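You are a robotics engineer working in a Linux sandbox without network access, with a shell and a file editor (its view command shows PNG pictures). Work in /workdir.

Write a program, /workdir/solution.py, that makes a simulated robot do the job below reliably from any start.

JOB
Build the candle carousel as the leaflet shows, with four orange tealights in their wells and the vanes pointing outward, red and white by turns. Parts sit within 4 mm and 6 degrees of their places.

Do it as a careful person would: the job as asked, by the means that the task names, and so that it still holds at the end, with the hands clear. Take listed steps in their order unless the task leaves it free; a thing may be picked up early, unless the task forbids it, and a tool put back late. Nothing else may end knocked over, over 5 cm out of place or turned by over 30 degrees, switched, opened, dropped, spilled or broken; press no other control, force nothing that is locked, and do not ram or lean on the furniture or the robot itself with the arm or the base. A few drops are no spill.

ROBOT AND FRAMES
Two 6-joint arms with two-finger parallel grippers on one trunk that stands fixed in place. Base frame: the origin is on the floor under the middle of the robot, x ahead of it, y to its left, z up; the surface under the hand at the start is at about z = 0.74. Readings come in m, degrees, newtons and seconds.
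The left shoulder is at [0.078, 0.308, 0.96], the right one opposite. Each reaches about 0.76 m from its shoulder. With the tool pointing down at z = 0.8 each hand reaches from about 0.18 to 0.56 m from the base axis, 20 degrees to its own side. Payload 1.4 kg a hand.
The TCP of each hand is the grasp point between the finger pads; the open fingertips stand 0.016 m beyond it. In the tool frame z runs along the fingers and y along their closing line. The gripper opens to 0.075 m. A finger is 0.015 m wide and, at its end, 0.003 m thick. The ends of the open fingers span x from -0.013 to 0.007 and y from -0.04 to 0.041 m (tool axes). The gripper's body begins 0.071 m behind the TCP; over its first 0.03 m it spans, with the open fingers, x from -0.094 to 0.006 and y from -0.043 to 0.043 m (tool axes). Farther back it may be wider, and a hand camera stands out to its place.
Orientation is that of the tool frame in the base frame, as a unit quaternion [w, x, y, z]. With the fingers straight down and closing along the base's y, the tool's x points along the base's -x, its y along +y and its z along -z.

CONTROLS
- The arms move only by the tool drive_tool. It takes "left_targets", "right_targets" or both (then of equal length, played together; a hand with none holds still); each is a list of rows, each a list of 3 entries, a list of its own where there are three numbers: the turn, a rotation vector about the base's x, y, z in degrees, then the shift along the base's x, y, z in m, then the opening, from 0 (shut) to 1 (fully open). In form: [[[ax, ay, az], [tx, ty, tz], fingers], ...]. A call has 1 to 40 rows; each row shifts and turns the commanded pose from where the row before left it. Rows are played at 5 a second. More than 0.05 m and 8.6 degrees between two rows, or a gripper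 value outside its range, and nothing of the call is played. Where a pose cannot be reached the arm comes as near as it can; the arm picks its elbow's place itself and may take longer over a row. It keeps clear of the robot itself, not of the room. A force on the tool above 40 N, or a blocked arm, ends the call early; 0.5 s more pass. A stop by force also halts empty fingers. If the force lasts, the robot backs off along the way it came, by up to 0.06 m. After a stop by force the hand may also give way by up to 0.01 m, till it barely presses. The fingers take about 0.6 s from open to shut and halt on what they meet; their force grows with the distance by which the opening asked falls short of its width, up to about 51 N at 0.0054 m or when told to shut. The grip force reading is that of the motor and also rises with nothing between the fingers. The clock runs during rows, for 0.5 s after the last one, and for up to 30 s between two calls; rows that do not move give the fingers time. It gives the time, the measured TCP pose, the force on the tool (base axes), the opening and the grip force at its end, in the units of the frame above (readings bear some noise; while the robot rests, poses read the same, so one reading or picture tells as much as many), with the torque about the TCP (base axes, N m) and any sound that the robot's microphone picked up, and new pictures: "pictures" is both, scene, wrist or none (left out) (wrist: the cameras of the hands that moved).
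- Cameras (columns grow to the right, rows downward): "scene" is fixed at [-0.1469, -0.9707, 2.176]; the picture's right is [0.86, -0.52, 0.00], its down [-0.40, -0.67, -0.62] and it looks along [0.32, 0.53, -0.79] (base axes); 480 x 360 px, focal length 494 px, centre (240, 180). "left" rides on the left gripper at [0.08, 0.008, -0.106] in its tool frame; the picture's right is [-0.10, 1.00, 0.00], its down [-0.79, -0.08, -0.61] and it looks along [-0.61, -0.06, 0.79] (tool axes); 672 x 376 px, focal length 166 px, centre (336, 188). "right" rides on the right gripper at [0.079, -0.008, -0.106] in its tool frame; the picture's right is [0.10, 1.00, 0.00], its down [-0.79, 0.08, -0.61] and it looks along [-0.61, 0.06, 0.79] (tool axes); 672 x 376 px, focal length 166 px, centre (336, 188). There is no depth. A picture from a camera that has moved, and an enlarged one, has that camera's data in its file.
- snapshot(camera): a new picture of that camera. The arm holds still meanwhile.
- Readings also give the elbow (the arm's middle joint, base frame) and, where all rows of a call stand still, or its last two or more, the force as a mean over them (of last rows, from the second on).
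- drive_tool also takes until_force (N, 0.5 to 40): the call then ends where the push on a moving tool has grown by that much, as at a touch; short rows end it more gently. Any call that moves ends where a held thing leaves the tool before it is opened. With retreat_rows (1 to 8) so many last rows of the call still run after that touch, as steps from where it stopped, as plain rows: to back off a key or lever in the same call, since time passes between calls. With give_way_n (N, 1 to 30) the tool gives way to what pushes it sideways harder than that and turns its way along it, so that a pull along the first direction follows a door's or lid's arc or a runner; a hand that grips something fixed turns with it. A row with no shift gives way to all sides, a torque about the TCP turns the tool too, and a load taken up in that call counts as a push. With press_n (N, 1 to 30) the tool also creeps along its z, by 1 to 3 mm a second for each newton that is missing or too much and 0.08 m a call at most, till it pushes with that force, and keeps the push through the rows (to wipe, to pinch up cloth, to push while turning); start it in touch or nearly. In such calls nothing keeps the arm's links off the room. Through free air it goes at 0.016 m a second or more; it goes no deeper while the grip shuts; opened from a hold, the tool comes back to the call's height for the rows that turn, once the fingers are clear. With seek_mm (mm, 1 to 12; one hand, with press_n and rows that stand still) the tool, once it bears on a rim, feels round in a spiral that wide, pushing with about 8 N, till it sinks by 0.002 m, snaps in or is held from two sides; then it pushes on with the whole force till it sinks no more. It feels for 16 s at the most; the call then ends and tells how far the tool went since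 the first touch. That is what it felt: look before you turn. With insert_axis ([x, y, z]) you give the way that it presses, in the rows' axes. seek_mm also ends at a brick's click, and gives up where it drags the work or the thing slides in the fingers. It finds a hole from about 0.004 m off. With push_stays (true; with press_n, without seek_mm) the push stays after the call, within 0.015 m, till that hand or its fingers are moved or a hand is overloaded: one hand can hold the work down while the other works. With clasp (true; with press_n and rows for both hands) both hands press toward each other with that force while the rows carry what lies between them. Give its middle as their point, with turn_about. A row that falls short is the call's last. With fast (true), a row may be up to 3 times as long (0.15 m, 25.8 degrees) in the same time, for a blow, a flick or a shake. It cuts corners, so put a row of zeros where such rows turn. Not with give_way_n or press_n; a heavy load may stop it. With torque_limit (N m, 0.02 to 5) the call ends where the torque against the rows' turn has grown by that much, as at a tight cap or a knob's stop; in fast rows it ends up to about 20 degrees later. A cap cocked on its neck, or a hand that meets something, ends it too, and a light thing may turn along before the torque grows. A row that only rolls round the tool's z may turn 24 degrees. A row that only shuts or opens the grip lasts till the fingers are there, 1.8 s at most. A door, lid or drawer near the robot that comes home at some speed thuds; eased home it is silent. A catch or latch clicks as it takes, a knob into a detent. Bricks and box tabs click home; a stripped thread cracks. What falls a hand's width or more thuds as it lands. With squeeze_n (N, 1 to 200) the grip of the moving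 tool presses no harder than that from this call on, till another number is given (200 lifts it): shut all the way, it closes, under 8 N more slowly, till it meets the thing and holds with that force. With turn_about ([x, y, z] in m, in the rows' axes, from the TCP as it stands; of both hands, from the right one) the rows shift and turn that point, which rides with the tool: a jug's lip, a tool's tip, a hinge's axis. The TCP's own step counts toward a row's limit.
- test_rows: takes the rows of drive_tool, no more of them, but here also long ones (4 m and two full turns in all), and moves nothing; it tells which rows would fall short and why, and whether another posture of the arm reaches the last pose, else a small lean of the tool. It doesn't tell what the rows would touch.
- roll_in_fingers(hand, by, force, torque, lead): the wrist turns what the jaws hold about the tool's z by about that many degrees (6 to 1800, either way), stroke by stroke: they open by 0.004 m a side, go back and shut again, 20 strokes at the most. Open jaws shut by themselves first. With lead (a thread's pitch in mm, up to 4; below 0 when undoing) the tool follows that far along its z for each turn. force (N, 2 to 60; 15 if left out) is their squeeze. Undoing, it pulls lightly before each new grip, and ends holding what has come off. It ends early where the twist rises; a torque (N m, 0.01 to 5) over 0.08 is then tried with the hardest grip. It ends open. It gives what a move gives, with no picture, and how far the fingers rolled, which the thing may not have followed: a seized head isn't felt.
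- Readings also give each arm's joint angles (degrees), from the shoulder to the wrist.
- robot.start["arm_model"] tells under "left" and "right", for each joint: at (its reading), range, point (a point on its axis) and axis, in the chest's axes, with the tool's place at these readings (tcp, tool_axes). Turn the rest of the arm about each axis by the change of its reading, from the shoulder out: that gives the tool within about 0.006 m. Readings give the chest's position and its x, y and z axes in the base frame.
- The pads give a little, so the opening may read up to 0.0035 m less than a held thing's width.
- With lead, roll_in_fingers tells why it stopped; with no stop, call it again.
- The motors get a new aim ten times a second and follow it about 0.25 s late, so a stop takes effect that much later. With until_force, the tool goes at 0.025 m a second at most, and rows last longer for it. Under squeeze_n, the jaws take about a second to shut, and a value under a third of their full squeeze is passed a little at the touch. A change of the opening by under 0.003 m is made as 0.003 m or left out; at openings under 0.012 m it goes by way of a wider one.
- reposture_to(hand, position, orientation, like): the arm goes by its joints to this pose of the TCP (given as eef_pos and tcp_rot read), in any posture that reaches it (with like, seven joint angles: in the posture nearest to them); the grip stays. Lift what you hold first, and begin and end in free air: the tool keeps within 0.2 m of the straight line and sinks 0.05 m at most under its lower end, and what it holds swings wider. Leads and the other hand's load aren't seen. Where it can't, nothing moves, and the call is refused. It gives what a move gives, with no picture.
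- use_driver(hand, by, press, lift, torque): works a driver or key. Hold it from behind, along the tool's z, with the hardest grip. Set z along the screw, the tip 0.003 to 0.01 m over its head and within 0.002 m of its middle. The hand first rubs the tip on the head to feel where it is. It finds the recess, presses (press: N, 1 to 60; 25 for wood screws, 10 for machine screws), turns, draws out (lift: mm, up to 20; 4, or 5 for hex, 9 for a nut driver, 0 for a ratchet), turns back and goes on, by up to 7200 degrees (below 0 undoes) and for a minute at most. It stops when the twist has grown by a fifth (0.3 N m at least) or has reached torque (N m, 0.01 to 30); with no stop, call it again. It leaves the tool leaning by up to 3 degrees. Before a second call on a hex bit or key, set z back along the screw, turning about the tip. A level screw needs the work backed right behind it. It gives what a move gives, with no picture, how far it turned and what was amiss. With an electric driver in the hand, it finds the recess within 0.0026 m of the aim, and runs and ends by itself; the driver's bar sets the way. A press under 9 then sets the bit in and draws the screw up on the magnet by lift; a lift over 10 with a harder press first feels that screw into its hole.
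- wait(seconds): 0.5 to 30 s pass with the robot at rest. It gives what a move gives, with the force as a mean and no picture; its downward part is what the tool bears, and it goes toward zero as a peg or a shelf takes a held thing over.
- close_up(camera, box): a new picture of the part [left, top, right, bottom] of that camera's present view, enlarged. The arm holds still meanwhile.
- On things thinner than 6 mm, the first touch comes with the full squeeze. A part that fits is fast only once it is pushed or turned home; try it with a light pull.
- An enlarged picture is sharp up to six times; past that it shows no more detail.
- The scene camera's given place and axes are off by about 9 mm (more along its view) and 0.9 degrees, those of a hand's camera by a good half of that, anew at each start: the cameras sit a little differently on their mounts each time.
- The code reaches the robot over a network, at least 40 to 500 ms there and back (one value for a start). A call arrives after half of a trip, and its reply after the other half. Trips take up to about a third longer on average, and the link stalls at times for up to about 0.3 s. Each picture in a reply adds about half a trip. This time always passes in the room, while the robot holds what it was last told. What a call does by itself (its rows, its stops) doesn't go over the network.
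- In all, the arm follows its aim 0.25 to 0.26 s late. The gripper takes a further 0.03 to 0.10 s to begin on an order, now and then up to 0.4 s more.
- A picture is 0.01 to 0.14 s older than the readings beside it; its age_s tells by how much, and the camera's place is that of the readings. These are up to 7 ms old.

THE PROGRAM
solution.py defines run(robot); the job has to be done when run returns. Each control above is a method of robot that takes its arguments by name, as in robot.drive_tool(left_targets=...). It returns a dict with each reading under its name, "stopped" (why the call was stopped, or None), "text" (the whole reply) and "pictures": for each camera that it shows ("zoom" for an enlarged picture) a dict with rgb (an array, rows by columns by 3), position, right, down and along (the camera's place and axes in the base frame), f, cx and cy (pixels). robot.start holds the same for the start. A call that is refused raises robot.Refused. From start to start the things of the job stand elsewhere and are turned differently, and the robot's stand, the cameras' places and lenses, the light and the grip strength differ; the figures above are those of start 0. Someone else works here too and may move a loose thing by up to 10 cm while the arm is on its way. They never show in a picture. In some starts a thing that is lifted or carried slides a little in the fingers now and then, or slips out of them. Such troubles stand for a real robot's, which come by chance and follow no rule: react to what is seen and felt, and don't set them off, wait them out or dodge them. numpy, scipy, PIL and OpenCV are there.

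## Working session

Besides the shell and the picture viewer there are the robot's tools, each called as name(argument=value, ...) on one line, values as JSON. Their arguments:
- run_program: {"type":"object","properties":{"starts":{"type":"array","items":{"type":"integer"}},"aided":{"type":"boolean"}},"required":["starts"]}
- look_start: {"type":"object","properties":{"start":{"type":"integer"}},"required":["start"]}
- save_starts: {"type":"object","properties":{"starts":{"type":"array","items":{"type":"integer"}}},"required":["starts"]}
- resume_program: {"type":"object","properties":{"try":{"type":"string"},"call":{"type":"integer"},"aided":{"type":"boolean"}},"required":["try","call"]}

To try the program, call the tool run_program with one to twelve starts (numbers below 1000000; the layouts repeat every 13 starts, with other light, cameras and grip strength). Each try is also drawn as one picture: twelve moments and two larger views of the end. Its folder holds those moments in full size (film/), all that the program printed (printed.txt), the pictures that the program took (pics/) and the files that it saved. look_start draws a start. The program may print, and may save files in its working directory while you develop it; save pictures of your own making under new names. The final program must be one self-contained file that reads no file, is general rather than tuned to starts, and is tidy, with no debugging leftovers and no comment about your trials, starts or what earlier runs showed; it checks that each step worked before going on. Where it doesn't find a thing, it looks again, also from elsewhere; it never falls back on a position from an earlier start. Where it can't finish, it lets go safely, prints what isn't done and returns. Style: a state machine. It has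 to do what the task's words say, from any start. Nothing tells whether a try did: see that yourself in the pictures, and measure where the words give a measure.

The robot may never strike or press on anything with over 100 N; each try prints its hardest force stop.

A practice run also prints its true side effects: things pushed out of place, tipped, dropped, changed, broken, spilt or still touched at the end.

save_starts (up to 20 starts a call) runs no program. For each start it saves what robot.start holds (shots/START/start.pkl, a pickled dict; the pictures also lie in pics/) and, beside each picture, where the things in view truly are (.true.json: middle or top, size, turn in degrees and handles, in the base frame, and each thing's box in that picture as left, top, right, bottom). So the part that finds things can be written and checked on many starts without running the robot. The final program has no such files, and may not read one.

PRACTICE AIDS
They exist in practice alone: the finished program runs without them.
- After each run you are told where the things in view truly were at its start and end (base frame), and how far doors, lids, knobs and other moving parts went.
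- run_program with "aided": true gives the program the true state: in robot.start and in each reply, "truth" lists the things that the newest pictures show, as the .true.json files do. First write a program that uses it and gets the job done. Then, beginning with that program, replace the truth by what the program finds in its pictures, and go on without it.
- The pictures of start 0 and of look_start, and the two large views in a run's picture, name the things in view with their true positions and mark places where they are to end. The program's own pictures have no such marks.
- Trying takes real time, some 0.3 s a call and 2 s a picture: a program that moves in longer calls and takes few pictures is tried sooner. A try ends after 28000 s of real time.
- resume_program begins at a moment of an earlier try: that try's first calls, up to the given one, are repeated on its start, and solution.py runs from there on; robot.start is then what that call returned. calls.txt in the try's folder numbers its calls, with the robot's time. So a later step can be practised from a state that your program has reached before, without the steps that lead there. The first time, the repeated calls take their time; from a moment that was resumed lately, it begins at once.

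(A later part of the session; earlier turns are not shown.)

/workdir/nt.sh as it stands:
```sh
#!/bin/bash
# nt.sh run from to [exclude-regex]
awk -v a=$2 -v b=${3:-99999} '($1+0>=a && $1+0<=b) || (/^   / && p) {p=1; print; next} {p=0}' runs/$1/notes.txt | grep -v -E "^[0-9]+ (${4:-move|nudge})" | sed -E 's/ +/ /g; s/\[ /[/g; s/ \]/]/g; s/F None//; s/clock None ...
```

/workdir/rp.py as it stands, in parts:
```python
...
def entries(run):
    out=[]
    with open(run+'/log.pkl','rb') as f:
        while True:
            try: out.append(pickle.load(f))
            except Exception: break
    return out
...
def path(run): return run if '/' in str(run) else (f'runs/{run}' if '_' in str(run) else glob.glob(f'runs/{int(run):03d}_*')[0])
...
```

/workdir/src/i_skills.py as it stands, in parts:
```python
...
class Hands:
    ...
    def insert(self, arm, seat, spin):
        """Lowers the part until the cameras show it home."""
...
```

```bash
cd /workdir && W=190 ./nt.sh 024_start0 314 392 "nudge|move|measure left base ok|measure right base ok|measure.*spindle ok" | head -75
```

```text
314 width 5.0 6.0
316 state CARRY spindle  real 427 cpu 26
316 state FIT spindle  real 427 cpu 26
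322 steer 6 [6.88 -5.11 -15.43 -0.57 -0.51 -0.16]
323 steer 6 [0.57 -0.42 -4.21 -0.69 -0.25 0.19]
324 steer 6 [0.05 -0.31 2.64 -1.2 -0.69 0.28]
325 steer 6 [0.16 0.3 1.5 -1.04 -0.58 0.26]
326 steer 6 [0.44 0.58 0.52 -0.95 -0.52 0.29]
327 steer 6 [0.53 0.25 1.06 -1.2 -0.42 0.64]
330 steer 4 [0.37 -0.69 -1.69 -1.28 -0.37 0.59]
331 steer 4 [-0.41 -0.37 -0.68 -1.29 -0.39 0.57]
332 steer 4 [-0.63 -0.53 -1.08 -1.22 -0.39 0.45]
333 steer 4 [0.09 0.14 -1.26 -0.91 -0.66 -0.07]
336 steer 4 [1.11 -0.04 -1.79 -0.95 -0.7 0.01]
337 steer 4 [0.15 -0.16 -1.03 -1.11 -0.54 0.3]
340 steer 4 [0.75 -0.2 -1.66 -1.17 -0.54 0.34]
341 steer 4 [0.52 -0.03 -1.01 -1.21 -0.53 0.3]
344 steer 4 [0.8 -0.18 -1.61 -1.23 -0.57 0.33]
345 steer 4 [0.12 0.04 -0.94 -1.2 -0.59 0.3]
348 steer 4 [0.54 -0.08 -0.74 -1.28 -0.66 0.32]
348 enter left tip [0.82 -1.17 4.74] tilt [1.28 0.65 -0.] sd [0.12 0.18 0.25 0.19 0.1 1.25] q [42.43 47.42 74.3 20.88 89.28 -0.63]  true[473. -84. 846.] d[9.94 -3.75 -0.31] yaw -132.0 tilt 1
348 steer -3 [0.54 -0.08 -7.74 -1.28 -0.66 0.32]
349 steer -8 [0.79 -0.48 -5.04 -1.83 -1.15 0.36]
350 steer -12 [0.46 -0.11 -7.17 -1.78 -1.21 0.24]
351 steer -21 [0.26 -0.21 -9.18 -1.97 -1.35 0.22]
352 steer -21 [0.37 -0.56 -7.25 -2.09 -1.41 0.18]
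353 steer -21 [0.02 -0.56 -6.73 -2.07 -1.4 0.16]
354 steer -21 [-0.09 -0.62 -6.02 -2.1 -1.44 0.15]
355 pushed left tip [0.14 0.56 -15.49] tilt [2.11 1.45 -0.] sd [0.41 0.42 0.6 0.21 0.13 1.25] q [42.43 49.85 74.15 19.75 89.43 -0.56] F [-11.6, 10.2, 12.1] true[473. -83. 827.] d[10.31 -4.11
358 pushed left tip [-0.02 0.63 -13.58] tilt [2.09 1.43 -0.] sd [0.14 0.2 0.28 0.18 0.11 1.24] q [42.43 49.57 74.28 19.81 89.44 -0.57]  true[473. -83. 827.] d[10.12 -4.01 0.32] yaw -132.0 ti
358 enter left tip [-0.02 0.63 -13.58] tilt [2.09 1.43 -0.] sd [0.14 0.2 0.28 0.18 0.11 1.24] q [42.43 49.57 74.28 19.81 89.44 -0.57]  true[473. -83. 827.] d[10.12 -4.01 0.32] yaw -132.0 til
358 steer -21 [0.02 -0.63 -7.42 -2.09 -1.44 0.17]
359 steer -21 [-0.13 -0.42 -6.69 -2.07 -1.43 0.15]
360 steer -21 [0.11 -0.35 -6.21 -2.06 -1.52 0.09]
361 steer -21 [-0.31 -0.66 -5.72 -2.08 -1.51 0.05]
362 pushed left tip [0.03 0.48 -15.7] tilt [1.91 1.7 -0.] sd [0.22 0.26 0.37 0.18 0.11 1.24] q [42.37 49.85 74.23 19.64 89.48 -0.03] F [-7.4, 7.9, 10.2] true[473. -83. 827.] d[10.52 -3.92 -1
365 pushed left tip [-0.06 0.5 -14.31] tilt [1.86 1.77 -0.] sd [0.13 0.19 0.27 0.17 0.1 1.24] q [42.36 49.68 74.23 19.77 89.47 0.07]  true[473. -83. 827.] d[10.51 -3.84 -0.41] yaw -131.0 til
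365 enter left tip [-0.06 0.5 -14.31] tilt [1.86 1.77 -0.] sd [0.13 0.19 0.27 0.17 0.1 1.24] q [42.36 49.68 74.23 19.77 89.47 0.07]  true[473. -83. 827.] d[10.51 -3.84 -0.41] yaw -131.0 tilt
365 steer -21 [0.05 -0.5 -6.69 -1.87 -1.76 -0.43]
366 steer -21 [0.1 -0.71 -5.84 -1.88 -1.81 -0.47]
367 steer -21 [0.07 -0.79 -5.51 -1.85 -1.84 -0.54]
368 steer -21 [-0.45 -0.99 -5.24 -1.87 -1.81 -0.58]
369 pushed left tip [0.41 0.78 -16.16] tilt [1.72 1.98 -0.] sd [0.22 0.25 0.36 0.17 0.11 1.24] q [42.27 49.94 74.17 19.64 89.57 0.59] F [-8.6, 7.7, 9.8] true[473. -83. 826.] d[11.27 -3.37 -1
372 pushed left tip [-0.22 0.72 -14.75] tilt [1.66 2.05 -0.] sd [0.12 0.18 0.27 0.16 0.09 1.24] q [42.27 49.72 74.26 19.76 89.5 0.62]  true[474. -83. 826.] d[9.72 -3.35 0.15] yaw -131.0 tilt
372 setback the spindle does not go in
372 state RECOVER spindle  real 492 cpu 27
375 state CARRY spindle clock 609.5 real 500 cpu 27
375 state FIT spindle clock 609.5 real 500 cpu 27
379 measure left base NO sup 0.05 shown 3.57 sur -1.0 r 0.21 [-1.12 0.85 -1.41 0.2 0.19 -0.02]
380 measure left base NO sup 0.14 shown 6.03 sur -1.0 r 0.21 [0.05 0.27 -0.39 0.05 0.01 0.01]
380 base again 0.65
382 measure right spindle NO sup 0.16 shown 0.21 sur -1.0 r 0.15 [0.68 0.7 0.2 -0.03 -0.02 0.]
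382 track spindle 0.98 0.97 [4.12 -3.54 -0.74 -3.42 -2.58 -3.53]
383 setback the place for the spindle is not where it was
383 state RECOVER spindle  real 516 cpu 28
385 state CARRY spindle clock 626.6 real 518 cpu 28
385 state FIT spindle clock 626.6 real 518 cpu 28
392 steer 6 [6.58 -6. -15.95 0.51 0.45 -0.12]
```

```bash
cd /workdir && W=170 ./nt.sh 024_start0 440 480 "nudge|measure|steer|inspect|find" | head -24; echo ...; W=170 ./nt.sh 024_start0 752 772 "nudge|measure|steer|inspect|find" | head -16;  echo ...; W=170 ./nt.sh 024_start0 822 850 "nudge|measure|inspect|find" | head -32
```

```text
440 seated spindle [1.28 1.74] [-0.24 0.12 -1.26 0.77 1.56 -0.] true[455. -65. 821.] d[10.44 -3.96 -1.29] yaw -129.0 tilt 2
440 state CHOOSE spindle  real 580 cpu 29
440 plan tree 0 0.47 0 left
440 state LOCATE tree  real 580 cpu 30
441 move right [-29.37 -34.84 -24.28 103.65 4.49 -8.67] [0.11 0.16 -0.3 0.07 0.22 -0.09]
442 move left [-29.85 -15.96 23.62 2.47 -1.79 5.72] [-0.08 0.13 -0.32 0.14 -0.08 -0.11]
444 move left [22.74 5.27 -8.84 3.1 4.6 13.56] [0.16 0.09 -0.15 -0.12 0.16 0.06]
445 things 
 tree [406.24 147.88 787.44] z[-0. -0. 1.] yaw 1 true[395. 150. 787.] d[11.24 -2.12 0.44] yaw 177.0 tilt 0
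446 state PICK tree  real 589 cpu 31
448 move left [-9.33 -18.9 44.08 -39.94 1.72 -14.8] [0.06 0.08 -0.31 -0.17 -1.06 0.49]
450 move left [-0.63 5.88 -1.96 -3.4 0.95 -0.74] [-0. -0.18 -0.01 -0.16 -0.24 -0.06]
452 move left [-0.09 4.07 -1.73 -1.92 -0.02 -0.02] [-0.05 0.12 -0.33 -0.79 0.05 0.03]
457 grasp left tree err(tool) [0.75 -0.55 -0.56 0.09 -0.1 0.19] q [24.99 19.8 139.15 -17.52 93.71 5.26] G [-8.21 2.99 44.64] [0.6 -0.22 -0.77]
458 width 38.7 40.0
459 setback the left arm was stopped: stopped in row 9 (left hand): the held thing left the tool; the commanded pose is now the measured one
459 state RECOVER tree clock 720.3 real 605 cpu 31
462 state CHOOSE tree clock 724.2 real 608 cpu 31
463 move left [-16.79 3.87 -40.77 70.2 -27.77 14.19] [0.3 -0.25 0.21 -0.41 0.22 0.16]
464 plan tree 0 0.48 0 left
464 state LOCATE tree  real 611 cpu 32
465 move left [25.61 12.18 3.97 -26.81 24.27 -7.4] [0.28 0.38 -0.53 0.67 -0.03 0.26]
467 move left [-22.39 5.74 -9.93 10.22 -11.38 -18.84] [-0.01 -0.07 -0.23 -0.23 0. -0.11]
468 things 
...
753 pushed right tip [0.83 0.8 -12.19] tilt [-3.03 3.78 -0.04] sd [0.53 0.5 0.67 0.17 0.17 0.18] q [39.92 51.64 44.32 85.21 118.43 71.35] F [5.3, 5.8, 6.9] true[410. -25.
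755 track hub 1.06 1.0 [2.35 0.27 -0.59 -2.1 -0.83 -4.23]
756 pushed right tip [-2.06 -0.29 -10.1] tilt [-1.07 4.12 -0.31] sd [0.25 0.27 0.18 0.22 0.22 0.44] q [39.93 51.69 43.97 85.45 118.41 71.5]  true[410. -25. 915.] d[9.77 -
756 enter right tip [-2.06 -0.29 -10.1] tilt [-1.07 4.12 -0.31] sd [0.25 0.27 0.18 0.22 0.22 0.44] q [39.93 51.69 43.97 85.45 118.41 71.5]  true[410. -25. 915.] d[9.77 -3
761 pushed right tip [-0.27 -0.55 -12.98] tilt [-1.02 3.48 -0.25] sd [0.37 0.38 0.35 0.23 0.24 0.45] q [39.99 52.3 43.66 85.65 119.05 73.6] F [-9.9, -9.1, 2.1] true[412. 
764 pushed right tip [-2.2 -0.33 -12.05] tilt [-1.13 2.88 -0.18] sd [0.36 0.34 0.24 0.25 0.27 0.47] q [39.94 52.09 43.86 85.59 119.08 73.67]  true[412. -24. 912.] d[10.19
765 setback the right arm cannot reach
765 state RECOVER white vane clock 1177.2 real 1017 cpu 58
768 move left [-2.03 -5.02 1.8 4.08 -1.2 -1.86] [0.11 -0.26 0.43 -0.43 0.09 0.09]
768 state CHECK white vane clock 1182.7 real 1020 cpu 58
769 track hub 0.93 0.88 [-4.15 -3.76 -1.45 0.65 -1.83 -0.63]
770 seated white vane [2.96 3.63] [-1.98 2.29 1.79 -3.48 -1. -0.33] true[406. -23. 908.] d[10.5 -3.86 -1.91] yaw 144.0 tilt 8
771 move left [-3.23 9.2 -8.39 47.29 1.95 47.22] [0.04 -0.08 0.28 -0.39 -0.19 0.02]
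...
822 pushed right tip [1.42 0.81 -9.1] tilt [-2.54 4.91 -0.31] sd [0.57 0.42 0.62 0.19 0.2 0.21] q [31.9 43.82 55.93 73.69 94.84 7.9] F [-8.6, -4.9, 4.3] true[404. -82. 92
824 track hub 1.02 0.98 [3.26 -2.13 -1.8 -0.42 -1.07 0.94]
825 pushed right tip [-1.63 -1.11 -7.68] tilt [-2.64 5.57 -0.38] sd [0.18 0.2 0.2 0.24 0.24 0.34] q [31.87 43.73 55.78 74.11 94.9 8.]  true[403. -82. 923.] d[10.33 -5.08 
825 enter right tip [-1.63 -1.11 -7.68] tilt [-2.64 5.57 -0.38] sd [0.18 0.2 0.2 0.24 0.24 0.34] q [31.87 43.73 55.78 74.11 94.9 8.]  true[403. -82. 923.] d[10.33 -5.08 -
825 steer -15 [1.43 -0. -7.36 2.63 -5.59 0.19]
826 steer -15 [-0.2 -0.39 -5.91 2.75 -5.5 0.25]
827 steer -15 [-1.09 -1.33 -5.24 2.73 -5.49 0.22]
828 steer -15 [-1.15 -1.55 -5.2 3.01 -5.86 0.15]
829 pushed right tip [0.61 0.14 -9.81] tilt [-3.16 6.11 -0.41] sd [0.54 0.4 0.54 0.25 0.27 0.34] q [31.92 45.69 52.9 75.77 95.04 8.] F [-10.3, -6.0, 0.8] true[406. -81. 9
832 pushed right tip [-1.74 -1.24 -8.17] tilt [-3.02 4.03 -0.16] sd [0.21 0.22 0.24 0.27 0.27 0.4] q [31.93 45.53 52.64 76.38 95.06 8.12]  true[404. -82. 924.] d[10.37 -4
832 enter right tip [-1.74 -1.24 -8.17] tilt [-3.02 4.03 -0.16] sd [0.21 0.22 0.24 0.27 0.27 0.4] q [31.93 45.53 52.64 76.38 95.06 8.12]  true[404. -82. 924.] d[10.37 -4.
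832 steer -15 [0.97 0.07 -6.81 2.96 -4.1 -0.5]
833 steer -15 [0.48 -0.73 -4.34 3.09 -4.33 -0.54]
834 steer -15 [-0.55 -0.56 -4.29 3.14 -4.2 -0.51]
835 steer -15 [-0.55 -0.88 -4.14 3.3 -4.44 -0.53]
836 steer -15 [-0.46 -0.94 -4.02 3.37 -4.59 -0.53]
837 pushed right tip [-0.41 -0.32 -11.19] tilt [-3.47 4.58 -0.18] sd [0.47 0.37 0.49 0.28 0.29 0.41] q [31.98 47.17 50.47 77.61 95.15 8.12] F [-9.7, -6.9, 0.3] true[406. 
840 pushed right tip [-2.28 -1.56 -10.44] tilt [-2.96 3.89 -0.15] sd [0.18 0.21 0.21 0.27 0.27 0.39] q [31.89 47.04 50.5 77.7 95.12 8.16]  true[405. -82. 922.] d[10.8 -3.
840 setback the red vane does not go in
840 state RECOVER red vane  real 1125 cpu 67
843 move left [-1.07 -3.18 -1.65 5.11 -0.36 -1.06] [0.04 -0.87 1.07 -0.61 -0.04 -0.03]
844 move right [0.09 2.97 -11.01 8.04 0. 0.09] [-0.07 -0.65 1.81 -0.97 -0.01 -0.12]
844 state CARRY red vane clock 1301.9 real 1136 cpu 67
844 state FIT red vane clock 1301.9 real 1136 cpu 67
845 move left [-37.62 -52.78 45.73 17.63 15.72 -37.5] [0. -0.06 0.44 0.06 -0.15 0.02]
846 move right [-0.16 -7.05 10.09 -8.17 -0.25 0.64] [-0.05 0.57 -1.29 1.02 0.03 -0.05]
849 move left [41.77 35.44 -14.57 -37.59 -9.61 48.74] [0.21 -0.12 0.08 -0.31 0.05 0.15]
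850 track red vane 1.11 0.97 [-0.07 4.05 -0.36 -0.11 0.2 0.66]
```

```bash
cd /workdir && W=200 ./nt.sh 024_start0 810 822 "measure|inspect|find" | head -32; grep -h " enter\| pushed" runs/024_start{4,7,8,10}/notes.txt | grep right | awk '{ if ($2=="enter") printf "\n"; printf "%s ", $0 }' | sed -E 's/sd \[[^]]*\]//g; s/true\[[^]]*\] d\[[^]]*\] yaw [-0-9.]* tilt [0-9]*//g; s/F None//g; s/ +/ /g; s/\[ /[/g; s/ \]/]/g; s/right//g; s/(pushed.*)q \[[^]]*\]/\1/; s/(pushed.*)q \[[^]]*\]/\1/; s/(\.[0-9])[0-9]/\1/g' | cut -c1-250 | head -40
```

```text
810 nudge [0. -0. 0. -0.58 -0. 0.] [0.04 0.1 -0.23 -0.04 -0.06 0.01] [0 0 0 0 0 0]
810 steer 4 [1.39 0.68 -2. 1.22 -3.04 0.3]
811 nudge [0. 0.16 0. -0.35 -0. 0.] [0. 0.48 -0.03 -0.31 0.05 -0.] [0 0 0 1 0 0]
811 steer 4 [0.21 0.15 1.37 1.37 -3.2 0.31]
812 nudge [0. -0.29 0. -0. -0. 0.] [-0. -0.04 -0.05 -0.09 -0.05 -0.] [0 0 0 0 0 0]
812 steer 4 [-0.25 -0.29 0.85 1.24 -3.07 0.3]
813 nudge [0. -0.22 0. -0. -0. 0.] [-0.05 -0.1 0.05 -0.05 -0.07 -0.02] [0 1 0 0 0 0]
813 steer 4 [-0.28 -0.28 0.36 1.15 -3.02 0.3]
815 track red vane 1.02 0.97 [-0.34 3.69 1.81 0.87 -0.08 0.32]
816 steer 4 [-0.51 0.04 0.52 1.12 -3.02 0.24]
816 enter right tip [1.01 0.51 3.45] tilt [-1.12 3.02 -0.2] sd [0.16 0.15 0.17 0.17 0.16 0.2] q [31.79 40.42 58.87 71.79 94.65 7.9]  true[402. -82. 933.] d[11.09 -4.99 -2.24] yaw -157.0 tilt 7
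816 steer -3 [-0.67 -0.48 -6.46 1.12 -3.02 0.24]
817 nudge [0. 0.83 0. 0.16 -0. 0.] [0.03 1.1 -0.11 0.37 0.01 -0.1] [0 0 0 0 0 0]
817 steer -11 [0.51 -0.33 -6.56 1.83 -4.11 0.14]
818 nudge [0. 0.85 0. -0.31 -0. 0.] [0.03 0.8 -0.57 0.05 0.05 0.11] [0 1 0 0 0 0]
818 steer -15 [-0.81 -1.51 -7.18 2. -4.33 0.22]
819 nudge [0. 0.94 0. 0. 0.23 0.] [-0. 0.11 -0.16 0.03 0.19 -0.01] [0 1 0 0 0 0]
819 steer -15 [-1.49 -1.26 -7.11 2.12 -4.23 0.25]
820 nudge [0. 0.92 0. 0. -0. 0.] [0.01 0.46 -0.67 0.37 -0.02 0.01] [0 1 0 0 0 0]
820 steer -15 [-2.02 -1.8 -6.62 2.19 -4.38 0.24]
821 nudge [0. 0.85 0. 0.26 -0. 0.] [0.01 0.57 -0.88 0.76 0.01 0.01] [0 1 0 0 0 0]
821 steer -15 [-1.75 -1.66 -6.21 2.43 -4.75 0.25]
822 nudge [0. 0.8 0. 0.21 -0. 0.] [0.02 0.35 -0.53 0.38 -0.01 -0.02] [0 1 0 1 0 0]
822 pushed right tip [1.42 0.81 -9.1] tilt [-2.54 4.91 -0.31] sd [0.57 0.42 0.62 0.19 0.2 0.21] q [31.9 43.82 55.93 73.69 94.84 7.9] F [-8.6, -4.9, 4.3] true[404. -82. 922.] d[10.2 -4.2 -2.27] yaw -15

380 enter  tip [-0.0 0.7 3.5] tilt [-1.2 1.3 0.0] q [43.8 39.5 64.1 28.6 84.4 -0.8] 389 pushed  tip [-5.8 -0.7 -131.1] tilt [-3.7 4.7 0.1]  F [-7.0, -6.1, 3.5] 392 pushed  tip [-6.6 -2.4 -130.8] tilt [0.2 0.7 -0.0]  
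591 enter  tip [0.5 0.7 3.5] tilt [-1.2 1.4 0.] q [52.4 44.7 57.4 42.4 112.7 26.4] 595 pushed  tip [-0.7 -0.3 -14.5] tilt [-2.6 2.5 0.0]  F [-7.5, -10.9, 0.2] 598 pushed  tip [-2.2 -0.4 -12.4] tilt [-2.2 2.3 0.0]  
448 enter  tip [0.0 0.3 4.9] tilt [-0.2 1.5 0.0] q [32.5 40.4 58.8 51.8 91.5 5.5] 451 pushed  tip [0.5 0.2 -14.2] tilt [-1.1 2.8 0.0]  F [-6.5, -5.4, 0.8] 454 pushed  tip [-1.1 -0.1 -12.6] tilt [-1.1 2.5 0.0]  
658 enter  tip [0.0 0.3 4.0] tilt [-0.8 -0.1 -0.0] q [23.7 44.9 64.3 33.8 40.5 -49.3] 662 pushed  tip [1. -0.4 -15.2] tilt [-1.4 0.8 -0.0]  F [-7.4, -2.9, 1.7] 665 pushed  tip [0.7 -0.7 -13.4] tilt [0.1 0.2 -0.]  
766 enter  tip [0.2 0.3 5.2] tilt [0.6 0.2 -0.0] q [30.8 56.2 35.6 51.9 75.4 -18.6] 770 pushed  tip [0.1 -1.5 -15.1] tilt [-0.6 1.5 -0.0]  F [-13.9, -8.0, -1.5] 773 pushed  tip [-0.5 -0.8 -12.8] tilt [-0.7 0.6 -0.0]  
847 enter  tip [0.0 0.6 3.5] tilt [-0.4 2.6 -0.1] q [42.7 49.5 45.7 60.5 123.3 42.6] 852 pushed  tip [0.7 0.4 -2.5] tilt [-1.1 3.4 -0.1]  F [-7.0, -6.9, 0.6] 855 pushed  tip [1.0 1.9 0.7] tilt [-1.3 6.5 -0.4]  
902 enter  tip [0.1 0.5 4.8] tilt [0.7 1.6 -0.1] q [43.3 43.8 57.3 51.2 124.9 41.9] 906 pushed  tip [0.2 -0.9 -14.5] tilt [0.1 2.6 -0.2]  F [-9.2, -10.3, -1.7] 909 pushed  tip [-1.3 -0.3 -12.5] tilt [0.2 2.1 -0.1]  
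1759 enter  tip [-0.0 0. 3.3] tilt [1.7 -1.5 0.1] q [32.1 37.7 65.1 45.6 87.1 -10.7] 1764 pushed  tip [-1.4 -0.8 -15.7] tilt [0.7 -0.3 0.0]  F [-0.8, -1.3, 3.2] 1767 pushed  tip [-0.2 -0.8 -12.7] tilt [-1.1 0.8 -0.0]  
1878 enter  tip [0.0 -0.0 3.4] tilt [3.2 -2.7 0.0] q [22.5 35.8 73.5 36.5 56.8 -41.0] 1881 pushed  tip [2.2 -0.8 -13.1] tilt [1.3 -3.8 0.1]  F [-0.1, -0.2, 3.7] 1884 pushed  tip [-0.3 -0.5 -12.6] tilt [-1.4 -2.2 -0.0]  
431 enter  tip [1.0 1.3 5.7] tilt [-1.9 2.0 0.0] q [44.5 41.8 56.1 44.8 83.5 -5.9] 440 pushed  tip [-1.8 -0.8 -131.0] tilt [-6.8 4.9 0.0]  F [7.0, 6.9, 4.6] 443 pushed  tip [-0.7 2.7 -131.2] tilt [-1.6 1.8 0.0]  
736 enter  tip [0.3 -0.3 5.4] tilt [-1.5 1.2 0.1] q [39.6 49.5 43.9 62.4 70.9 -25.8] 740 pushed  tip [-0.9 0.3 -14.0] tilt [-2.6 2.4 0.2]  F [-11.4, -8.3, 0.0] 743 pushed  tip [-1.4 0.0 -12.7] tilt [-2.3 1.7 0.2]  
838 enter  tip [0.5 0.0 4.8] tilt [-1.6 1.3 0.0] q [45.3 55.4 30.7 70.5 88.4 0.7] 842 pushed  tip [-0.0 -0.5 -13.3] tilt [-2.7 2.7 0.1]  F [-0.6, -0.4, 3.6] 845 pushed  tip [-1.4 -1.1 -12.3] tilt [-2.5 2.3 0.1]  
961 enter  tip [0.4 0.6 4.3] tilt [-2.0 1.6 0.0] q [34.5 50.7 46.3 60.0 51.2 -49.2] 965 pushed  tip [-1.0 0.6 -13.4] tilt [-2.7 2.6 0.0]  F [-9.0, -4.9, 0.1] 968 pushed  tip [-1.2 -0.4 -12.5] tilt [-3.2 2.1 0.1]  
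351 enter  tip [0.7 0.1 4.5] tilt [-1.1 1.0 0.0] q [44.2 39.9 56.4 54.3 90.1 2.2] 360 pushed  tip [-1.8 -2.0 -131.3] tilt [-4.9 5.9 0.0]  F [-3.4, -3.9, 2.7] 363 pushed  tip [-0.3 2.4 -130.9] tilt [-0.5 0.6 0.0]  
549 enter  tip [0.8 -0.0 4.2] tilt [-1.4 1.0 0.0] q [42.0 35.4 75.1 27.3 80.3 -5.6] 553 pushed  tip [0.3 0.9 -14.5] tilt [-2.4 2.2 0.1]  F [-5.8, -4.3, -0.3] 556 pushed  tip [-1.0 -0.0 -12.7] tilt [-0.7 1.0 0.0]  
718 enter  tip [0.9 0.1 4.2] tilt [-1.1 1.6 0.1] q [40.7 38.1 63.1 54.0 80.6 -9.2] 725 pushed  tip [2.1 2.9 -11.1] tilt [-2.0 3.0 0.1]  F [-9.4, -8.7, 2.2] 728 pushed  tip [-1.1 -0.1 -9.1] tilt [-2.4 2.5 0.2]  
728 enter  tip [-1.1 -0.1 -9.1] tilt [-2.4 2.5 0.2] q [40.7 40.7 61.4 54.6 80.6 -8.7] 731 pushed  tip [-0.4 1.6 -13.7] tilt [-2.5 2.8 0.2]  F [-7.7, -6.9, 1.7] 734 pushed  tip [-1.6 -0.6 -12.8] tilt [-1.7 2.2 0.1]  
811 enter  tip [0.1 0.1 5.1] tilt [-2.0 3.3 0.2] q [54.5 43.8 54.9 62.1 124.0 56.5] 818 pushed  tip [1.6 1.9 -11.1] tilt [-2.2 3.2 0.2]  F [-6.0, -10.5, 4.2] 821 pushed  tip [-0.9 0.9 -9.0] tilt [-2.0 1.0 0.2]  
821 enter  tip [-0.9 0.9 -9.0] tilt [-2.0 1.0 0.2] q [54.8 45.9 54.5 61.9 125.3 58.8] 822 pushed  tip [-1.0 0.7 -13.4] tilt [-2.3 1.3 0.2]  F [-4.0, -7.4, -0.6] 825 pushed  tip [-1.4 0.3 -12.6] tilt [-2.4 1.4 0.2]  
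921 enter  tip [0.4 -0.1 5.5] tilt [-1. 0.1 0.0] q [43.2 55.4 33.7 62.9 82.2 -9.7] 924 pushed  tip [-0.4 0.7 -15.6] tilt [-2.0 1.6 0.1]  F [-8.5, -8.1, 0.9] 927 pushed  tip [-1.5 0.8 -13.1] tilt [0.1 -0.6 -0.0]  
```

```bash
cd /workdir && W=130 ./nt.sh 024_start7 975 1083 "nudge|inspect|find|measure.* ok" | head -64
```

```text
978 steer 4 [-4.61 -3.22 -8.55 0.57 -1.79 -0.24]
979 steer 4 [-2.06 -1.54 -1.67 1.32 -3.08 -0.26]
980 steer 4 [0.72 1.48 -16.04 1.15 -2.72 -0.23]
981 steer 4 [-8.67 -2.75 -0.85 1.19 -2.87 -0.32]
982 steer 4 [-0.84 0.1 -20.2 0.46 -2.79 -0.4]
983 steer 4 [-1.98 -0.98 4.87 1.59 -5.01 -0.53]
984 steer 4 [-1.31 -0.93 -11.27 0.75 -3.66 -0.35]
985 steer 4 [-2.36 -1.16 -3.48 1.16 -4.21 -0.52]
986 steer 4 [-1.15 0.05 2.48 1.65 -5.02 -0.47]
989 measure left hub NO sup 0.42 shown 0.71 sur -1.0 r 0.22 [0.33 0. 0.06 0.05 -0.08 -0.02]
989 track hub 0.89 0.83 [1.41 -0.81 -0.94 3.05 -2.46 -0.81]
990 steer 4 [7.61 -0.32 3.59 5.1 -8.59 -1.23]
991 steer 4 [-0.91 -0.73 -9.06 4.39 -5.77 -0.79]
992 steer 4 [0.14 -0.17 -4.23 4.74 -6.46 -0.81]
993 steer 4 [-1.37 -1.33 3.5 4.94 -6.97 -0.77]
994 steer 4 [0.5 -0.66 -1.77 4.8 -6.83 -0.74]
995 steer 4 [1.52 1.21 3.58 5.58 -7.38 -1.43]
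996 steer 4 [0.44 0.97 -8.31 4.7 -6.04 -1.24]
997 steer 4 [-4.13 -2.52 1.25 4.45 -6.35 -0.49]
998 steer 4 [-1.22 -0.85 -2.16 4.59 -6.57 -0.41]
1001 measure left hub NO sup 0.61 shown 0.74 sur -1.0 r 0.22 [0.35 -0.24 0.05 -0.22 -0.07 -0.01]
1001 track hub 1.02 0.96 [0.37 0.52 0.78 -2.42 1.15 -1.12]
1002 steer 4 [2.68 0.61 3.27 2.47 -6.19 -0.86]
1003 steer 4 [-1.41 -1.1 -20.46 0.68 -2.88 -0.72]
1004 steer 4 [5.55 2.75 3.31 2.45 -6.2 -0.71]
1005 steer 4 [0.07 -0.21 -16.91 0.88 -2.88 -1.32]
1006 steer 4 [1.88 0.46 -4.49 1.53 -4.12 -1.35]
1007 steer 4 [-0.33 -1.35 3.28 1.66 -4.1 -1.31]
1008 steer 4 [1.28 -0.8 -17.7 0.55 -2.28 -0.1]
1009 steer 4 [2.79 0.21 -7.07 1.17 -3.34 -0.14]
1010 steer 4 [-1.15 -0.86 -0.77 1.31 -3.1 0.03]
1014 measure right hub NO sup 0.37 shown 0.46 sur -1.0 r 0.20 [-0.2 0.39 0.05 0.01 0.07 0.14]
1014 track hub 0.91 0.9 [-2.1 5.08 0.38 -0.6 1.63 -0.44]
1014 steer 4 [-3.36 2.65 -2.36 0.26 -0.81 -0.65]
1015 steer 4 [-0.08 2.46 3.32 0.4 -1.84 -0.83]
1016 steer 4 [-1.04 -1.44 -15.8 -1.62 0.06 -1.17]
1017 steer 4 [2.98 1.94 -3.77 -0.53 -1.55 -1.09]
1018 steer 4 [-0.09 -0.44 4.02 -0.77 -1.35 -1.06]
1019 steer 4 [3.82 1.58 -16.06 -1.68 0.22 -1.1]
1020 steer 4 [0.98 0.45 -5.86 -1.55 0.23 -1.03]
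1021 steer 4 [4.08 1.53 2.04 -1.01 -0.89 -1.11]
1022 steer 4 [3.37 1.68 1.92 -0.95 -0.69 -1.02]
1025 measure left hub NO sup 0.38 shown 0.91 sur -1.0 r 0.22 [0.29 -2.71 0.05 -0.26 -0.08 -0.27]
1025 track hub 0.82 0.75 [0.93 -4.29 -0.17 1.84 -2.08 0.37]
1026 measure right hub NO sup 0.26 shown 0.62 sur -1.0 r 0.19 [-0.65 -0.15 0.61 -0.03 -0.03 0.08]
1026 track hub 0.94 0.94 [-2.81 4.55 1.07 -0.05 0.23 -0.15]
1026 steer 4 [-3.9 -3.35 3.35 0.53 -1.84 -0.97]
1027 steer 4 [-0.43 -0.47 -19.15 -0.32 -0.07 -0.94]
1028 steer 4 [4.62 2.13 -9.78 0.58 -1.75 -0.96]
1029 steer 4 [0.5 0.36 2.59 0.97 -2.17 -0.88]
1030 steer 4 [-0.11 0.11 -14.32 -0.19 -0.32 -0.91]
1031 steer 4 [2.66 1.39 -7.25 0.25 -1.19 -0.92]
1032 steer 4 [-0.77 -0.81 -3.52 -0.04 -0.71 -0.89]
1033 steer 4 [1.57 -0.19 4.59 0.51 -1.68 -0.94]
1034 steer 4 [2.03 1.05 -15.79 -0.6 0.66 -0.92]
1037 measure left white vane NO sup 0.61 shown 0.83 sur -1.0 r 0.18 [1.09 1.07 -0.72 0.45 -0.41 -0.26]
1037 track white vane 1.02 0.96 [-1.14 1.66 0.77 1.85 -1.64 0.97]
1038 steer 4 [4.14 2.88 -5.76 -2.12 1.42 -1.28]
1039 steer 4 [-1.17 0.15 -5.12 -2.77 2.39 -1.05]
1040 steer 4 [2.11 1.35 1.96 -2.61 1.24 -0.3]
1041 steer 4 [-0.45 0.33 -0.74 -2.94 1.87 -0.3]
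1042 steer 4 [-1.06 0.03 -1.12 -3.1 1.96 -0.06]
1043 steer 4 [-0.93 0.14 -1.24 -3.08 1.94 -0.06]
1044 steer 4 [-0.26 -0.8 -0.2 -3.12 1.81 -0.19]
```

```bash
cd /workdir && W=130 ./nt.sh 024_start7 1001 1011 "inspect|find|measure|track" | head -20; grep -h "plan\|grasp.*vane\|setback" runs/024_start7/notes.txt | sed -n '9,60p' | sed -E 's/err\(tool\) \[[^]]*\]//; s/ +/ /g' | cut -c1-130; cat > tmp/q1.py <<'EOF'
import sys; sys.path.insert(0,'/workdir')
from rp import *
L={e[0]:e for e in entries(path('024_start7'))}
for n in range(1002,1011):
    r=L[n][3]; print(n,r['right_joint angles'],np.round(np.sum([x[1] for x in L[n][2]['right_targets']],0)*1000,1),np.round(np.sum([x[0] for x in L[n][2]['right_targets']],0),2), r['text'][:0], r['right_eef_pos'])
print(L[1003][3]['text'][:600])
EOF
./py tmp/q1.py
```

```text
1002 steer 4 [2.68 0.61 3.27 2.47 -6.19 -0.86]
1003 nudge [0. -0.4 -0. -0.6 0.27 0.] [-0.01 -4.05 3.34 -3. 0.29 0.1] [0 0 0 0 0 0]
1003 steer 4 [-1.41 -1.1 -20.46 0.68 -2.88 -0.72]
1004 nudge [0. 1.98 -0. 0.59 -0. 0.] [-0.02 0.17 4.4 -0.75 -0.28 0.01] [0 0 0 0 0 0]
1004 steer 4 [5.55 2.75 3.31 2.45 -6.2 -0.71]
1005 nudge [0. -0.3 -0. -1.33 0. -0.62] [0.09 -2.63 1.2 -2.18 0.1 -0.62] [0 0 0 0 0 0]
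1005 steer 4 [0.07 -0.21 -16.91 0.88 -2.88 -1.32]
1006 nudge [0. 1.69 -0. 0. -0. 0.] [0.02 -0.08 2.71 -1.2 -0.11 0.01] [0 0 0 0 0 0]
1006 steer 4 [1.88 0.46 -4.49 1.53 -4.12 -1.35]
1007 nudge [0. 0.45 -0. -0.4 0.17 0.] [0.1 0. 1.82 -1.77 0.29 0.08] [0 1 0 0 0 0]
1007 steer 4 [-0.33 -1.35 3.28 1.66 -4.1 -1.31]
1008 nudge [0. -0.45 -0. 0. 0.51 1.1] [0.15 -2.65 0.69 -0.28 0.58 1.26] [0 0 0 0 1 0]
1008 steer 4 [1.28 -0.8 -17.7 0.55 -2.28 -0.1]
1009 nudge [0. 1.81 -0. 0. 0.36 0.] [-0.05 0.21 1.79 -0.71 -0.07 -0.05] [0 0 0 0 1 0]
1009 steer 4 [2.79 0.21 -7.07 1.17 -3.34 -0.14]
1010 nudge [0. 0.76 -0. -0.51 0.35 0.] [-0.01 0.52 0.59 -1.22 0.32 0.03] [0 1 0 0 1 0]
1010 steer 4 [-1.15 -0.86 -0.77 1.31 -3.1 0.03]
1011 nudge [0. 0. -0. 0.3 -0. 0.] [0.18 -0.22 0.59 -0.4 -0.02 -0.02] [0 0 0 0 0 0]
353 plan hub 0 0.31 0 left
371 setback the left arm was stopped: stopped in row 5 (left hand): the held thing left the tool; the commanded pose is now the me
376 plan hub 0 1.71 0 left
411 plan white vane 0 0.8 0 right
426 grasp right white vane q [ 9.92 47.58 83.53 42.46 58.12 -77.2 ] G [17.43 0. 17.14] [-0.5 0. -0.87]
458 plan white vane 0 4.11 0 right
472 grasp right white vane q [ -3.98 32.87 109.82 37.53 88.1 87.14] G [10.5 0. 19. ] [ 0. 0. -1.]
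485 grasp left white vane q [31.29 29.93 69.25 51.49 86.59 -1.11] G [78.57 5.34 9.33] [-0.77 -0.56 -0.32]
504 grasp right white vane q [ 49.53 25.01 136.75 -58.15 77.99 27.15] G [ 2.16 0. 15.13] [ 0.71 0. -0.71]
597 setback the white vane cannot be lined up with its place
613 grasp left white vane q [ 0.81 14.61 119.35 8.02 71.6 46.74] G [63.5 14.72 14.75] [ 0. -0.87 -0.5 ]
627 grasp right white vane q [ 35.78 -7.46 134.22 -4.28 92.99 -15.3 ] G [ 0.36 0. 12.57] [ 0.87 0. -0.5 ]
669 plan red vane 0 2.32 -90 right
683 plan red vane 0 2.35 -30 right
699 plan red vane 0 2.93 0 right
712 grasp right red vane q [ 13.34 56.06 71.23 65.54 130.36 109.15] G [ 7.16 0. 15.13] [ 0.71 0. -0.71]
777 plan red vane 2 4.5 0 right
791 grasp right red vane q [ 30.74 24.64 130.31 8.66 98.44 -26.03] G [14.5 -7.66 12.68] [ 0. 0.77 -0.64]
803 grasp left red vane q [ 43.68 31.24 110.44 -20.78 77.09 49.16] G [ 64.5 -14.72 -2.25] [0. 0.87 0.5 ]
817 grasp right red vane q [ 37.28 16.75 134.8 -53.66 69.21 69.33] G [19.84 0. 15.13] [-0.71 0. -0.71]
855 setback the red vane does not go in
913 plan white vane 2 4.26 0 right
929 grasp right white vane q [ 0.98 69.52 39.56 69.76 72.94 -88.39] G [14.59 0. 18.46] [-0.26 0. -0.97]
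940 grasp left white vane q [ 44.27 5.84 134.09 -29.57 97.41 78.91] G [80.63 -2.26 4.95] [-0.94 0.3 0.17]
955 grasp right white vane q [ 12.9 -10.58 135.18 -19.42 95.93 58.25] G [17.43 0. 17.14] [-0.5 0. -0.87]
1083 setback the white vane cannot be lined up with its place
1186 setback the white vane cannot be lined up with its place
1306 setback the white vane cannot be lined up with its place
1314 setback the white vane had to be laid down
1318 plan white vane 0 0.41 0 right
1334 grasp right white vane q [ 52.52 43.26 101.49 1.19 98.01 -14.09] G [17.89 -7.07 12.18] [-0.34 0.72 -0.6 ]
1348 grasp left white vane q [ 17.47 -2.38 138.57 1.45 75.24 39.72] G [ 67.55 -14.1 -1.89] [-0.34 0.81 0.47]
1365 grasp right white vane q [ 35.1 28.63 102.32 -36.69 70.66 53.09] G [17.43 0. 17.14] [-0.5 0. -0.87]
1478 setback the white vane cannot be lined up with its place
1596 setback the white vane cannot be lined up with its place
1704 setback the white vane cannot be lined up with its place
1712 setback the white vane had to be laid down
1716 plan white vane 0 0.53 0 right
1730 grasp right white vane q [ 18.04 44.25 107.01 21.83 36.88 -37.04] G [17.43 0. 17.14] [-0.5 0. -0.87]
1771 plan red vane 2 4.33 -30 right
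1782 plan red vane 2 4.71 0 right
1798 grasp right red vane q [ 9.96 48.26 95.95 2.92 94.84 111.02] G [-2.57 0. 17.64] [ 0.5 0. -0.87]
1812 grasp left red vane q [ 50.58 31.52 129.85 -58.81 69.01 16.6 ] G [ 61.39 -14.4 -2.06] [0.34 0.81 0.47]
1825 grasp right red vane q [ 41.86 17.45 128.78 -61.52 73.16 55.42] G [19.84 0. 15.13] [-0.71 0. -0.71]
1888 plan finial 0 0.16 0 leftTraceback (most recent call last):
  File "/workdir/tmp/q1.py", line 5, in <module>
    r=L[n][3]; print(n,r['right_joint angles'],np.round(np.sum([x[1] for x in L[n][2]['right_targets']],0)*1000,1),np.round(np.sum([x[0] for x in L[n][2]['right_targets']],0),2), r['text'][:0], r['right_eef_pos'])
                       ~^^^^^^^^^^^^^^^^^^^^^^
KeyError: 'right_joint angles'
```

```bash
cd /workdir && cat > tmp/q1.py <<'EOF'
import sys; sys.path.insert(0,'/workdir')
from rp import *
L={e[0]:e for e in entries(path('024_start7'))}
for n in range(1002,1011):
    if L[n][1]!='drive_tool': continue
    r=L[n][3]; print(n,r['right_joint angles'],np.round(np.sum([x[1] for x in L[n][2]['right_targets']],0)*1000,1),np.round(np.sum([x[0] for x in L[n][2]['right_targets']],0),2), r['right_eef_pos'])
print(L[1003][3]['text'][:500])
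for a,b in ((520,597),(960,1083),(1370,1478),(1735,1759)):
    print(a,[L[n][3]['right_joint angles'] for n in range(a,b) if L[n][1]=='drive_tool' and 'right_targets' in L[n][2]][-1])
EOF
./py tmp/q1.py; sed -n '/^class Chain/,$p' src/a_geom.py
```

```text
1003 [31.5, 56.0, 0.0, 24.6, 69.8, 83.9, -19.1] [ 3.5 -1.4 21.4] [ 0.57 -3.28 -0.58] [0.5303, -0.0079, 0.977]
1004 [31.5, 56.1, 0.0, 29.0, 69.1, 83.6, -19.1] [ -8.4  -1.5 -40.9] [-2.22  5.6   0.42] [0.5233, -0.0114, 0.9525]
1005 [31.6, 53.5, 0.0, 30.2, 66.9, 83.7, -19.7] [ 6.5  3.6 39.9] [ 3.11 -5.79  1.22] [0.5281, -0.0083, 0.9731]
1006 [31.6, 53.4, 0.0, 32.9, 65.7, 83.6, -19.7] [ -3.3  -0.8 -39. ] [-2.32  4.27 -0.51] [0.5259, -0.009, 0.9605]
1007 [31.7, 53.4, 0.0, 34.7, 63.9, 83.9, -19.6] [  3.9  -1.4 -15.8] [-1.19 -0.05 -0.5 ] [0.5275, -0.0078, 0.9527]
1008 [31.8, 50.8, 0.0, 35.4, 63.6, 84.5, -18.4] [-3.6 -1.2 52.8] [ 3.04 -4.18 -1.74] [0.526, -0.0079, 0.9736]
1009 [31.8, 51.0, 0.0, 37.2, 62.9, 84.4, -18.4] [ -0.2  -0.1 -37.4] [-2.59  3.15  0.39] [0.5245, -0.0093, 0.9626]
1010 [31.8, 51.5, 0.0, 37.8, 61.7, 84.7, -18.4] [  3.6   0.4 -14.2] [-0.47  0.12 -0.16] [0.5278, -0.0084, 0.9562]
clock: 1674.8
left_eef_pos: [0.5132, 0.0611, 1.0073]
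left_tcp_rot: [0.354, -0.313, 0.788, -0.396]
left_wrist_force: [0.3, -0.4, 0.6]
left_wrist_torque: [0.06, 0.05, -0.01]
left_gripper_width: 0.0119
left_gripper_force: 0.1
left_joint angles: [21.9, 10.8, 0.0, 114.8, -9.7, 85.8, 67.8]
left_elbow: [0.1241, 0.274, 1.2188]
right_eef_pos: [0.5303, -0.0079, 0.977]
right_tcp_rot: [0.248, -0.425, 0.867, 0.079]
right_wrist_force: [10.7, 6.0, 2.4]
right_wrist_torque: [0.04, 0.16, 0.03]
right_gripper_width
520 [28.5, 47.1, 0.0, 53.4, 44.0, 55.4, -52.2]
960 [32.1, 39.3, 0.0, 61.7, 44.8, 84.6, -17.1]
1370 [33.2, 37.3, 0.0, 62.9, 43.6, 86.9, -15.1]
1735 [33.0, 36.9, 0.0, 65.5, 41.7, 86.9, -13.0]
class Chain:
    """Kinematics of one arm, from the robot's own description of it."""

    JOINTS = [0, 1, 3, 4, 5, 6]

    def __init__(self, model, chest):
        M, self.points, self.axes = np.eye(4), [], []
        for j in self.JOINTS:
            p, a = np.array(model['point'][j]), unit(model['axis'][j])
            self.points.append(apply(chest @ M, p))
            self.axes.append(unit((chest @ M)[:3, :3] @ a))
            M = M @ turn_about(p, -model['at'][j] * RAD * a)
        axes = np.array(model['tool_axes']).T
        self.tool = chest @ M @ pose(frame(axes[:, 2], axes[:, 0]), model['tcp'])
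        self.low, self.high = np.array(model['range'])[self.JOINTS].T * RAD
        self.skews = [(skew(a), skew(a) @ skew(a)) for a in self.axes]

    def links(self, q):
        """The tool's pose, and each joint's point and axis."""
        R, t, P, A = np.eye(3), np.zeros(3), np.empty((6, 3)), np.empty((6, 3))
        for j, (K, K2) in enumerate(self.skews):
            P[j], A[j] = R @ self.points[j] + t, R @ self.axes[j]
            R = R + R @ (math.sin(q[j]) * K + (1 - math.cos(q[j])) * K2)
            t = P[j] - R @ self.points[j]
        return pose(R, t) @ self.tool, P, A

    def forward(self, q):
        return self.links(q)[0]

    def jacobian(self, q):
        T, P, A = self.links(q)
        return T, np.vstack([np.cross(A, T[:3, 3] - P).T, A.T])

    def inverse(self, T):
        """The joint angles (elbow up) for one pose or an array of them; not a number where out of reach."""
        root, shoulder, elbow, wrist, _, roll = self.points
        hand, x, y, z = self.axes[0][2], T[..., :3, 0], T[..., :3, 1], T[..., :3, 2]
        centre = (T @ inv(self.tool) @ [roll[0], root[1], roll[2], 1])[..., :3] - root
        turn = np.arctan2(centre[..., 1], centre[..., 0])
        c, s = np.cos(turn), np.sin(turn)

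        def ahead(v):
            return v[..., 0] * c + v[..., 1] * s

        pitch, link = np.arctan2(ahead(z), z[..., 2]), roll[2] - wrist[2]
        r = ahead(centre) - (shoulder[0] - root[0]) - link * np.sin(pitch)
        h = centre[..., 2] - (shoulder[2] - root[2]) - link * np.cos(pitch)
        upper, fore = elbow[2] - shoulder[2], np.linalg.norm(wrist - elbow)
        fold = (r * r + h * h - upper ** 2 - fore ** 2) / (2 * upper * fore)
        bend = np.arccos(np.where(np.abs(fold) < 1, fold, np.nan))
        lift = np.arctan2(r, h) - np.arctan2(fore * np.sin(bend), upper + fore * fold)
        bend = bend - math.atan2(wrist[0] - elbow[0], wrist[2] - elbow[2])
        aside = np.arccos(np.clip((z[..., 1] * c - z[..., 0] * s) * hand, -1, 1))
        spin = np.arctan2(*[ahead(v) * np.cos(pitch) - v[..., 2] * np.sin(pitch) for v in (y, x)])
        return np.stack([turn * hand, lift, bend, wrap(pitch - lift - bend), aside, -hand * spin], -1)
```

```bash
cd /workdir && W=150 ./nt.sh 024_start7 955 979 "inspect|find" | head -50
```

```text
955 nudge [0. -0.27 -0. 0.59 0.25 0.] [0.01 -0.04 -0.03 0.31 0.18 -0.01] [0 1 0 1 0 0]
955 grasp right white vane err(tool) [-0.55 -0.32 -0.83 -0.1 0.17 0.04] q [12.9 -10.58 135.18 -19.42 95.93 58.25] G [17.43 0. 17.14] [-0.5 0. -0.87]
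956 width 7.6 8.0
958 move left [-1.81 -4.09 9.36 -5.37 -1.76 0.3] [-0.24 0.27 -0.19 -0.04 -0.38 0.09]
959 move left [-52.45 -41.66 -17.77 150.3 22.99 -62.42] [-0.08 -0.09 0. 0.12 0.05 0.11]
960 measure right white vane ok sup 0.99 shown 0.58 sur 0.4 r 0.13 [-0.1 0.08 0.33 0.16 -0.26 0.05]
960 state CARRY white vane  real 1460 cpu 86
960 state FIT white vane  real 1460 cpu 86
961 move right [18.43 58.7 -93.46 83.16 -11.23 -75.87] [-0.07 0.31 -1.24 0.86 0.14 -0.08]
962 measure right white vane ok sup 0.99 shown 0.80 sur 0.5 r 0.13 [-0.02 0.01 -0.01 -0.05 0.08 0.24]
963 measure right hub NO sup 1.00 shown 0.11 sur -1.0 r 0.21 [-0.41 3.35 -0.6 0.34 0.07 0.2]
963 track hub 0.99 1.0 [-0.32 3.31 -0.6 0.65 0.47 -0.08]
963 measure right white vane ok sup 0.99 shown 0.80 sur 0.0 r 0.13 [0. 0.01 -0.02 -0.01 -0.01 0.02]
964 move left [37.88 20.52 13.58 -87.67 -5.46 66.89] [-0.12 0.14 -0.33 0.17 -0.27 -0.2]
965 measure left hub ok sup 0.92 shown 1.11 sur 2.9 r 0.22 [2.16 2.14 -0.2 -0.02 0.08 0.23]
965 measure left white vane ok sup 0.99 shown 0.94 sur 3.6 r 0.17 [-1.39 1.86 1.39 -0.22 -0.2 0.06]
966 measure right hub NO sup 0.14 shown 0.30 sur -1.0 r 0.21 [0.07 -0.07 -0.12 -0.01 0.02 -0.]
966 track hub 0.99 1.0 [-1.02 4.64 0.05 0.12 -0.33 -0.96]
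966 measure right white vane ok sup 1.00 shown 0.80 sur 1.3 r 0.13 [-0.3 -0.41 0.21 -0.13 0.1 0.03]
966 steer 6 [-1.98 2.07 -19.41 0.39 0.69 -0.04]
967 nudge [0. 2. -0. 0.37 -0.82 0.] [-0.18 1.94 -0.62 0.56 -0.76 -0.1] [0 0 0 0 0 0]
967 steer 6 [-1. 0.28 -4.51 0.81 -1.23 -0.4]
968 nudge [0. 0.43 -0. 0. 0. 1.03] [-0.05 1.17 -0.61 0.1 0.1 0.9] [0 1 0 0 0 0]
968 steer 6 [-2.12 -0.68 3. 0.91 -2.03 0.45]
969 nudge [0. -0.43 -0. 0.46 -0.14 0.] [-0.01 -0.82 0.07 0.77 -0.2 0.18] [0 0 0 0 0 0]
969 steer 6 [1.54 0.78 -2.8 0.76 -2.21 0.55]
970 nudge [0. 0.31 -0. -0.36 0. 0.] [-0.03 -0.26 -0.01 -0.23 0.02 -0.02] [0 0 0 0 0 0]
970 steer 6 [0.56 0.63 -5.49 0.53 -1.79 0.57]
971 nudge [0. 0.57 -0. 0. -0.31 -1.22] [0.01 1.04 0.12 -0.21 -0.1 -0.96] [0 1 0 0 0 0]
971 steer 6 [-0.41 0.37 3.93 1.22 -2.32 -0.34]
972 nudge [0. -0.47 -0. 0. 0. 0.5] [-0.08 -0.28 -2.31 0.73 0.17 0.27] [0 0 0 0 0 0]
972 steer 6 [-3.69 -1.12 -10.17 0.27 -0.8 -0.03]
973 nudge [0. 0.91 -0. 0.9 -0.28 0.] [-0.06 2.13 -2.25 2.06 -0.16 -0.08] [0 0 0 0 0 0]
973 steer 6 [-2. 0.24 -0.75 1.2 -2.44 -0.07]
974 nudge [0. 0. -0. 0.34 -0.34 0.] [-0.04 -0.05 -1.2 0.45 -0.34 0.] [0 0 0 1 1 0]
974 steer 6 [-2.75 -1.2 -7.31 0.52 -1.91 -0.18]
975 nudge [0. 0.62 -0. 0.69 0. 0.] [0.02 1.29 -1.64 0.25 0.13 -0.13] [0 0 0 1 0 0]
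977 measure left hub ok sup 0.92 shown 1.03 sur 2.9 r 0.22 [1.72 -0.48 -1.28 0.06 -0.02 -0.09]
977 measure left white vane ok sup 0.82 shown 0.99 sur 4.1 r 0.18 [-1.52 -0.73 -1.85 -0.13 0.36 -0.12]
978 measure right hub ok sup 0.83 shown 0.33 sur 6.7 r 0.20 [0.62 -0.9 -0.5 -0.02 0.01 -0.01]
978 measure right white vane ok sup 0.98 shown 0.80 sur 1.3 r 0.13 [-0.2 -0.33 0.2 -0.15 0. 0.05]
978 steer 4 [-4.61 -3.22 -8.55 0.57 -1.79 -0.24]
979 nudge [0. 0.66 -0. 1.27 -0. 0.] [-0.08 1.17 -1.04 1.38 -0.07 -0.04] [0 0 0 0 0 0]
979 steer 4 [-2.06 -1.54 -1.67 1.32 -3.08 -0.26]
```

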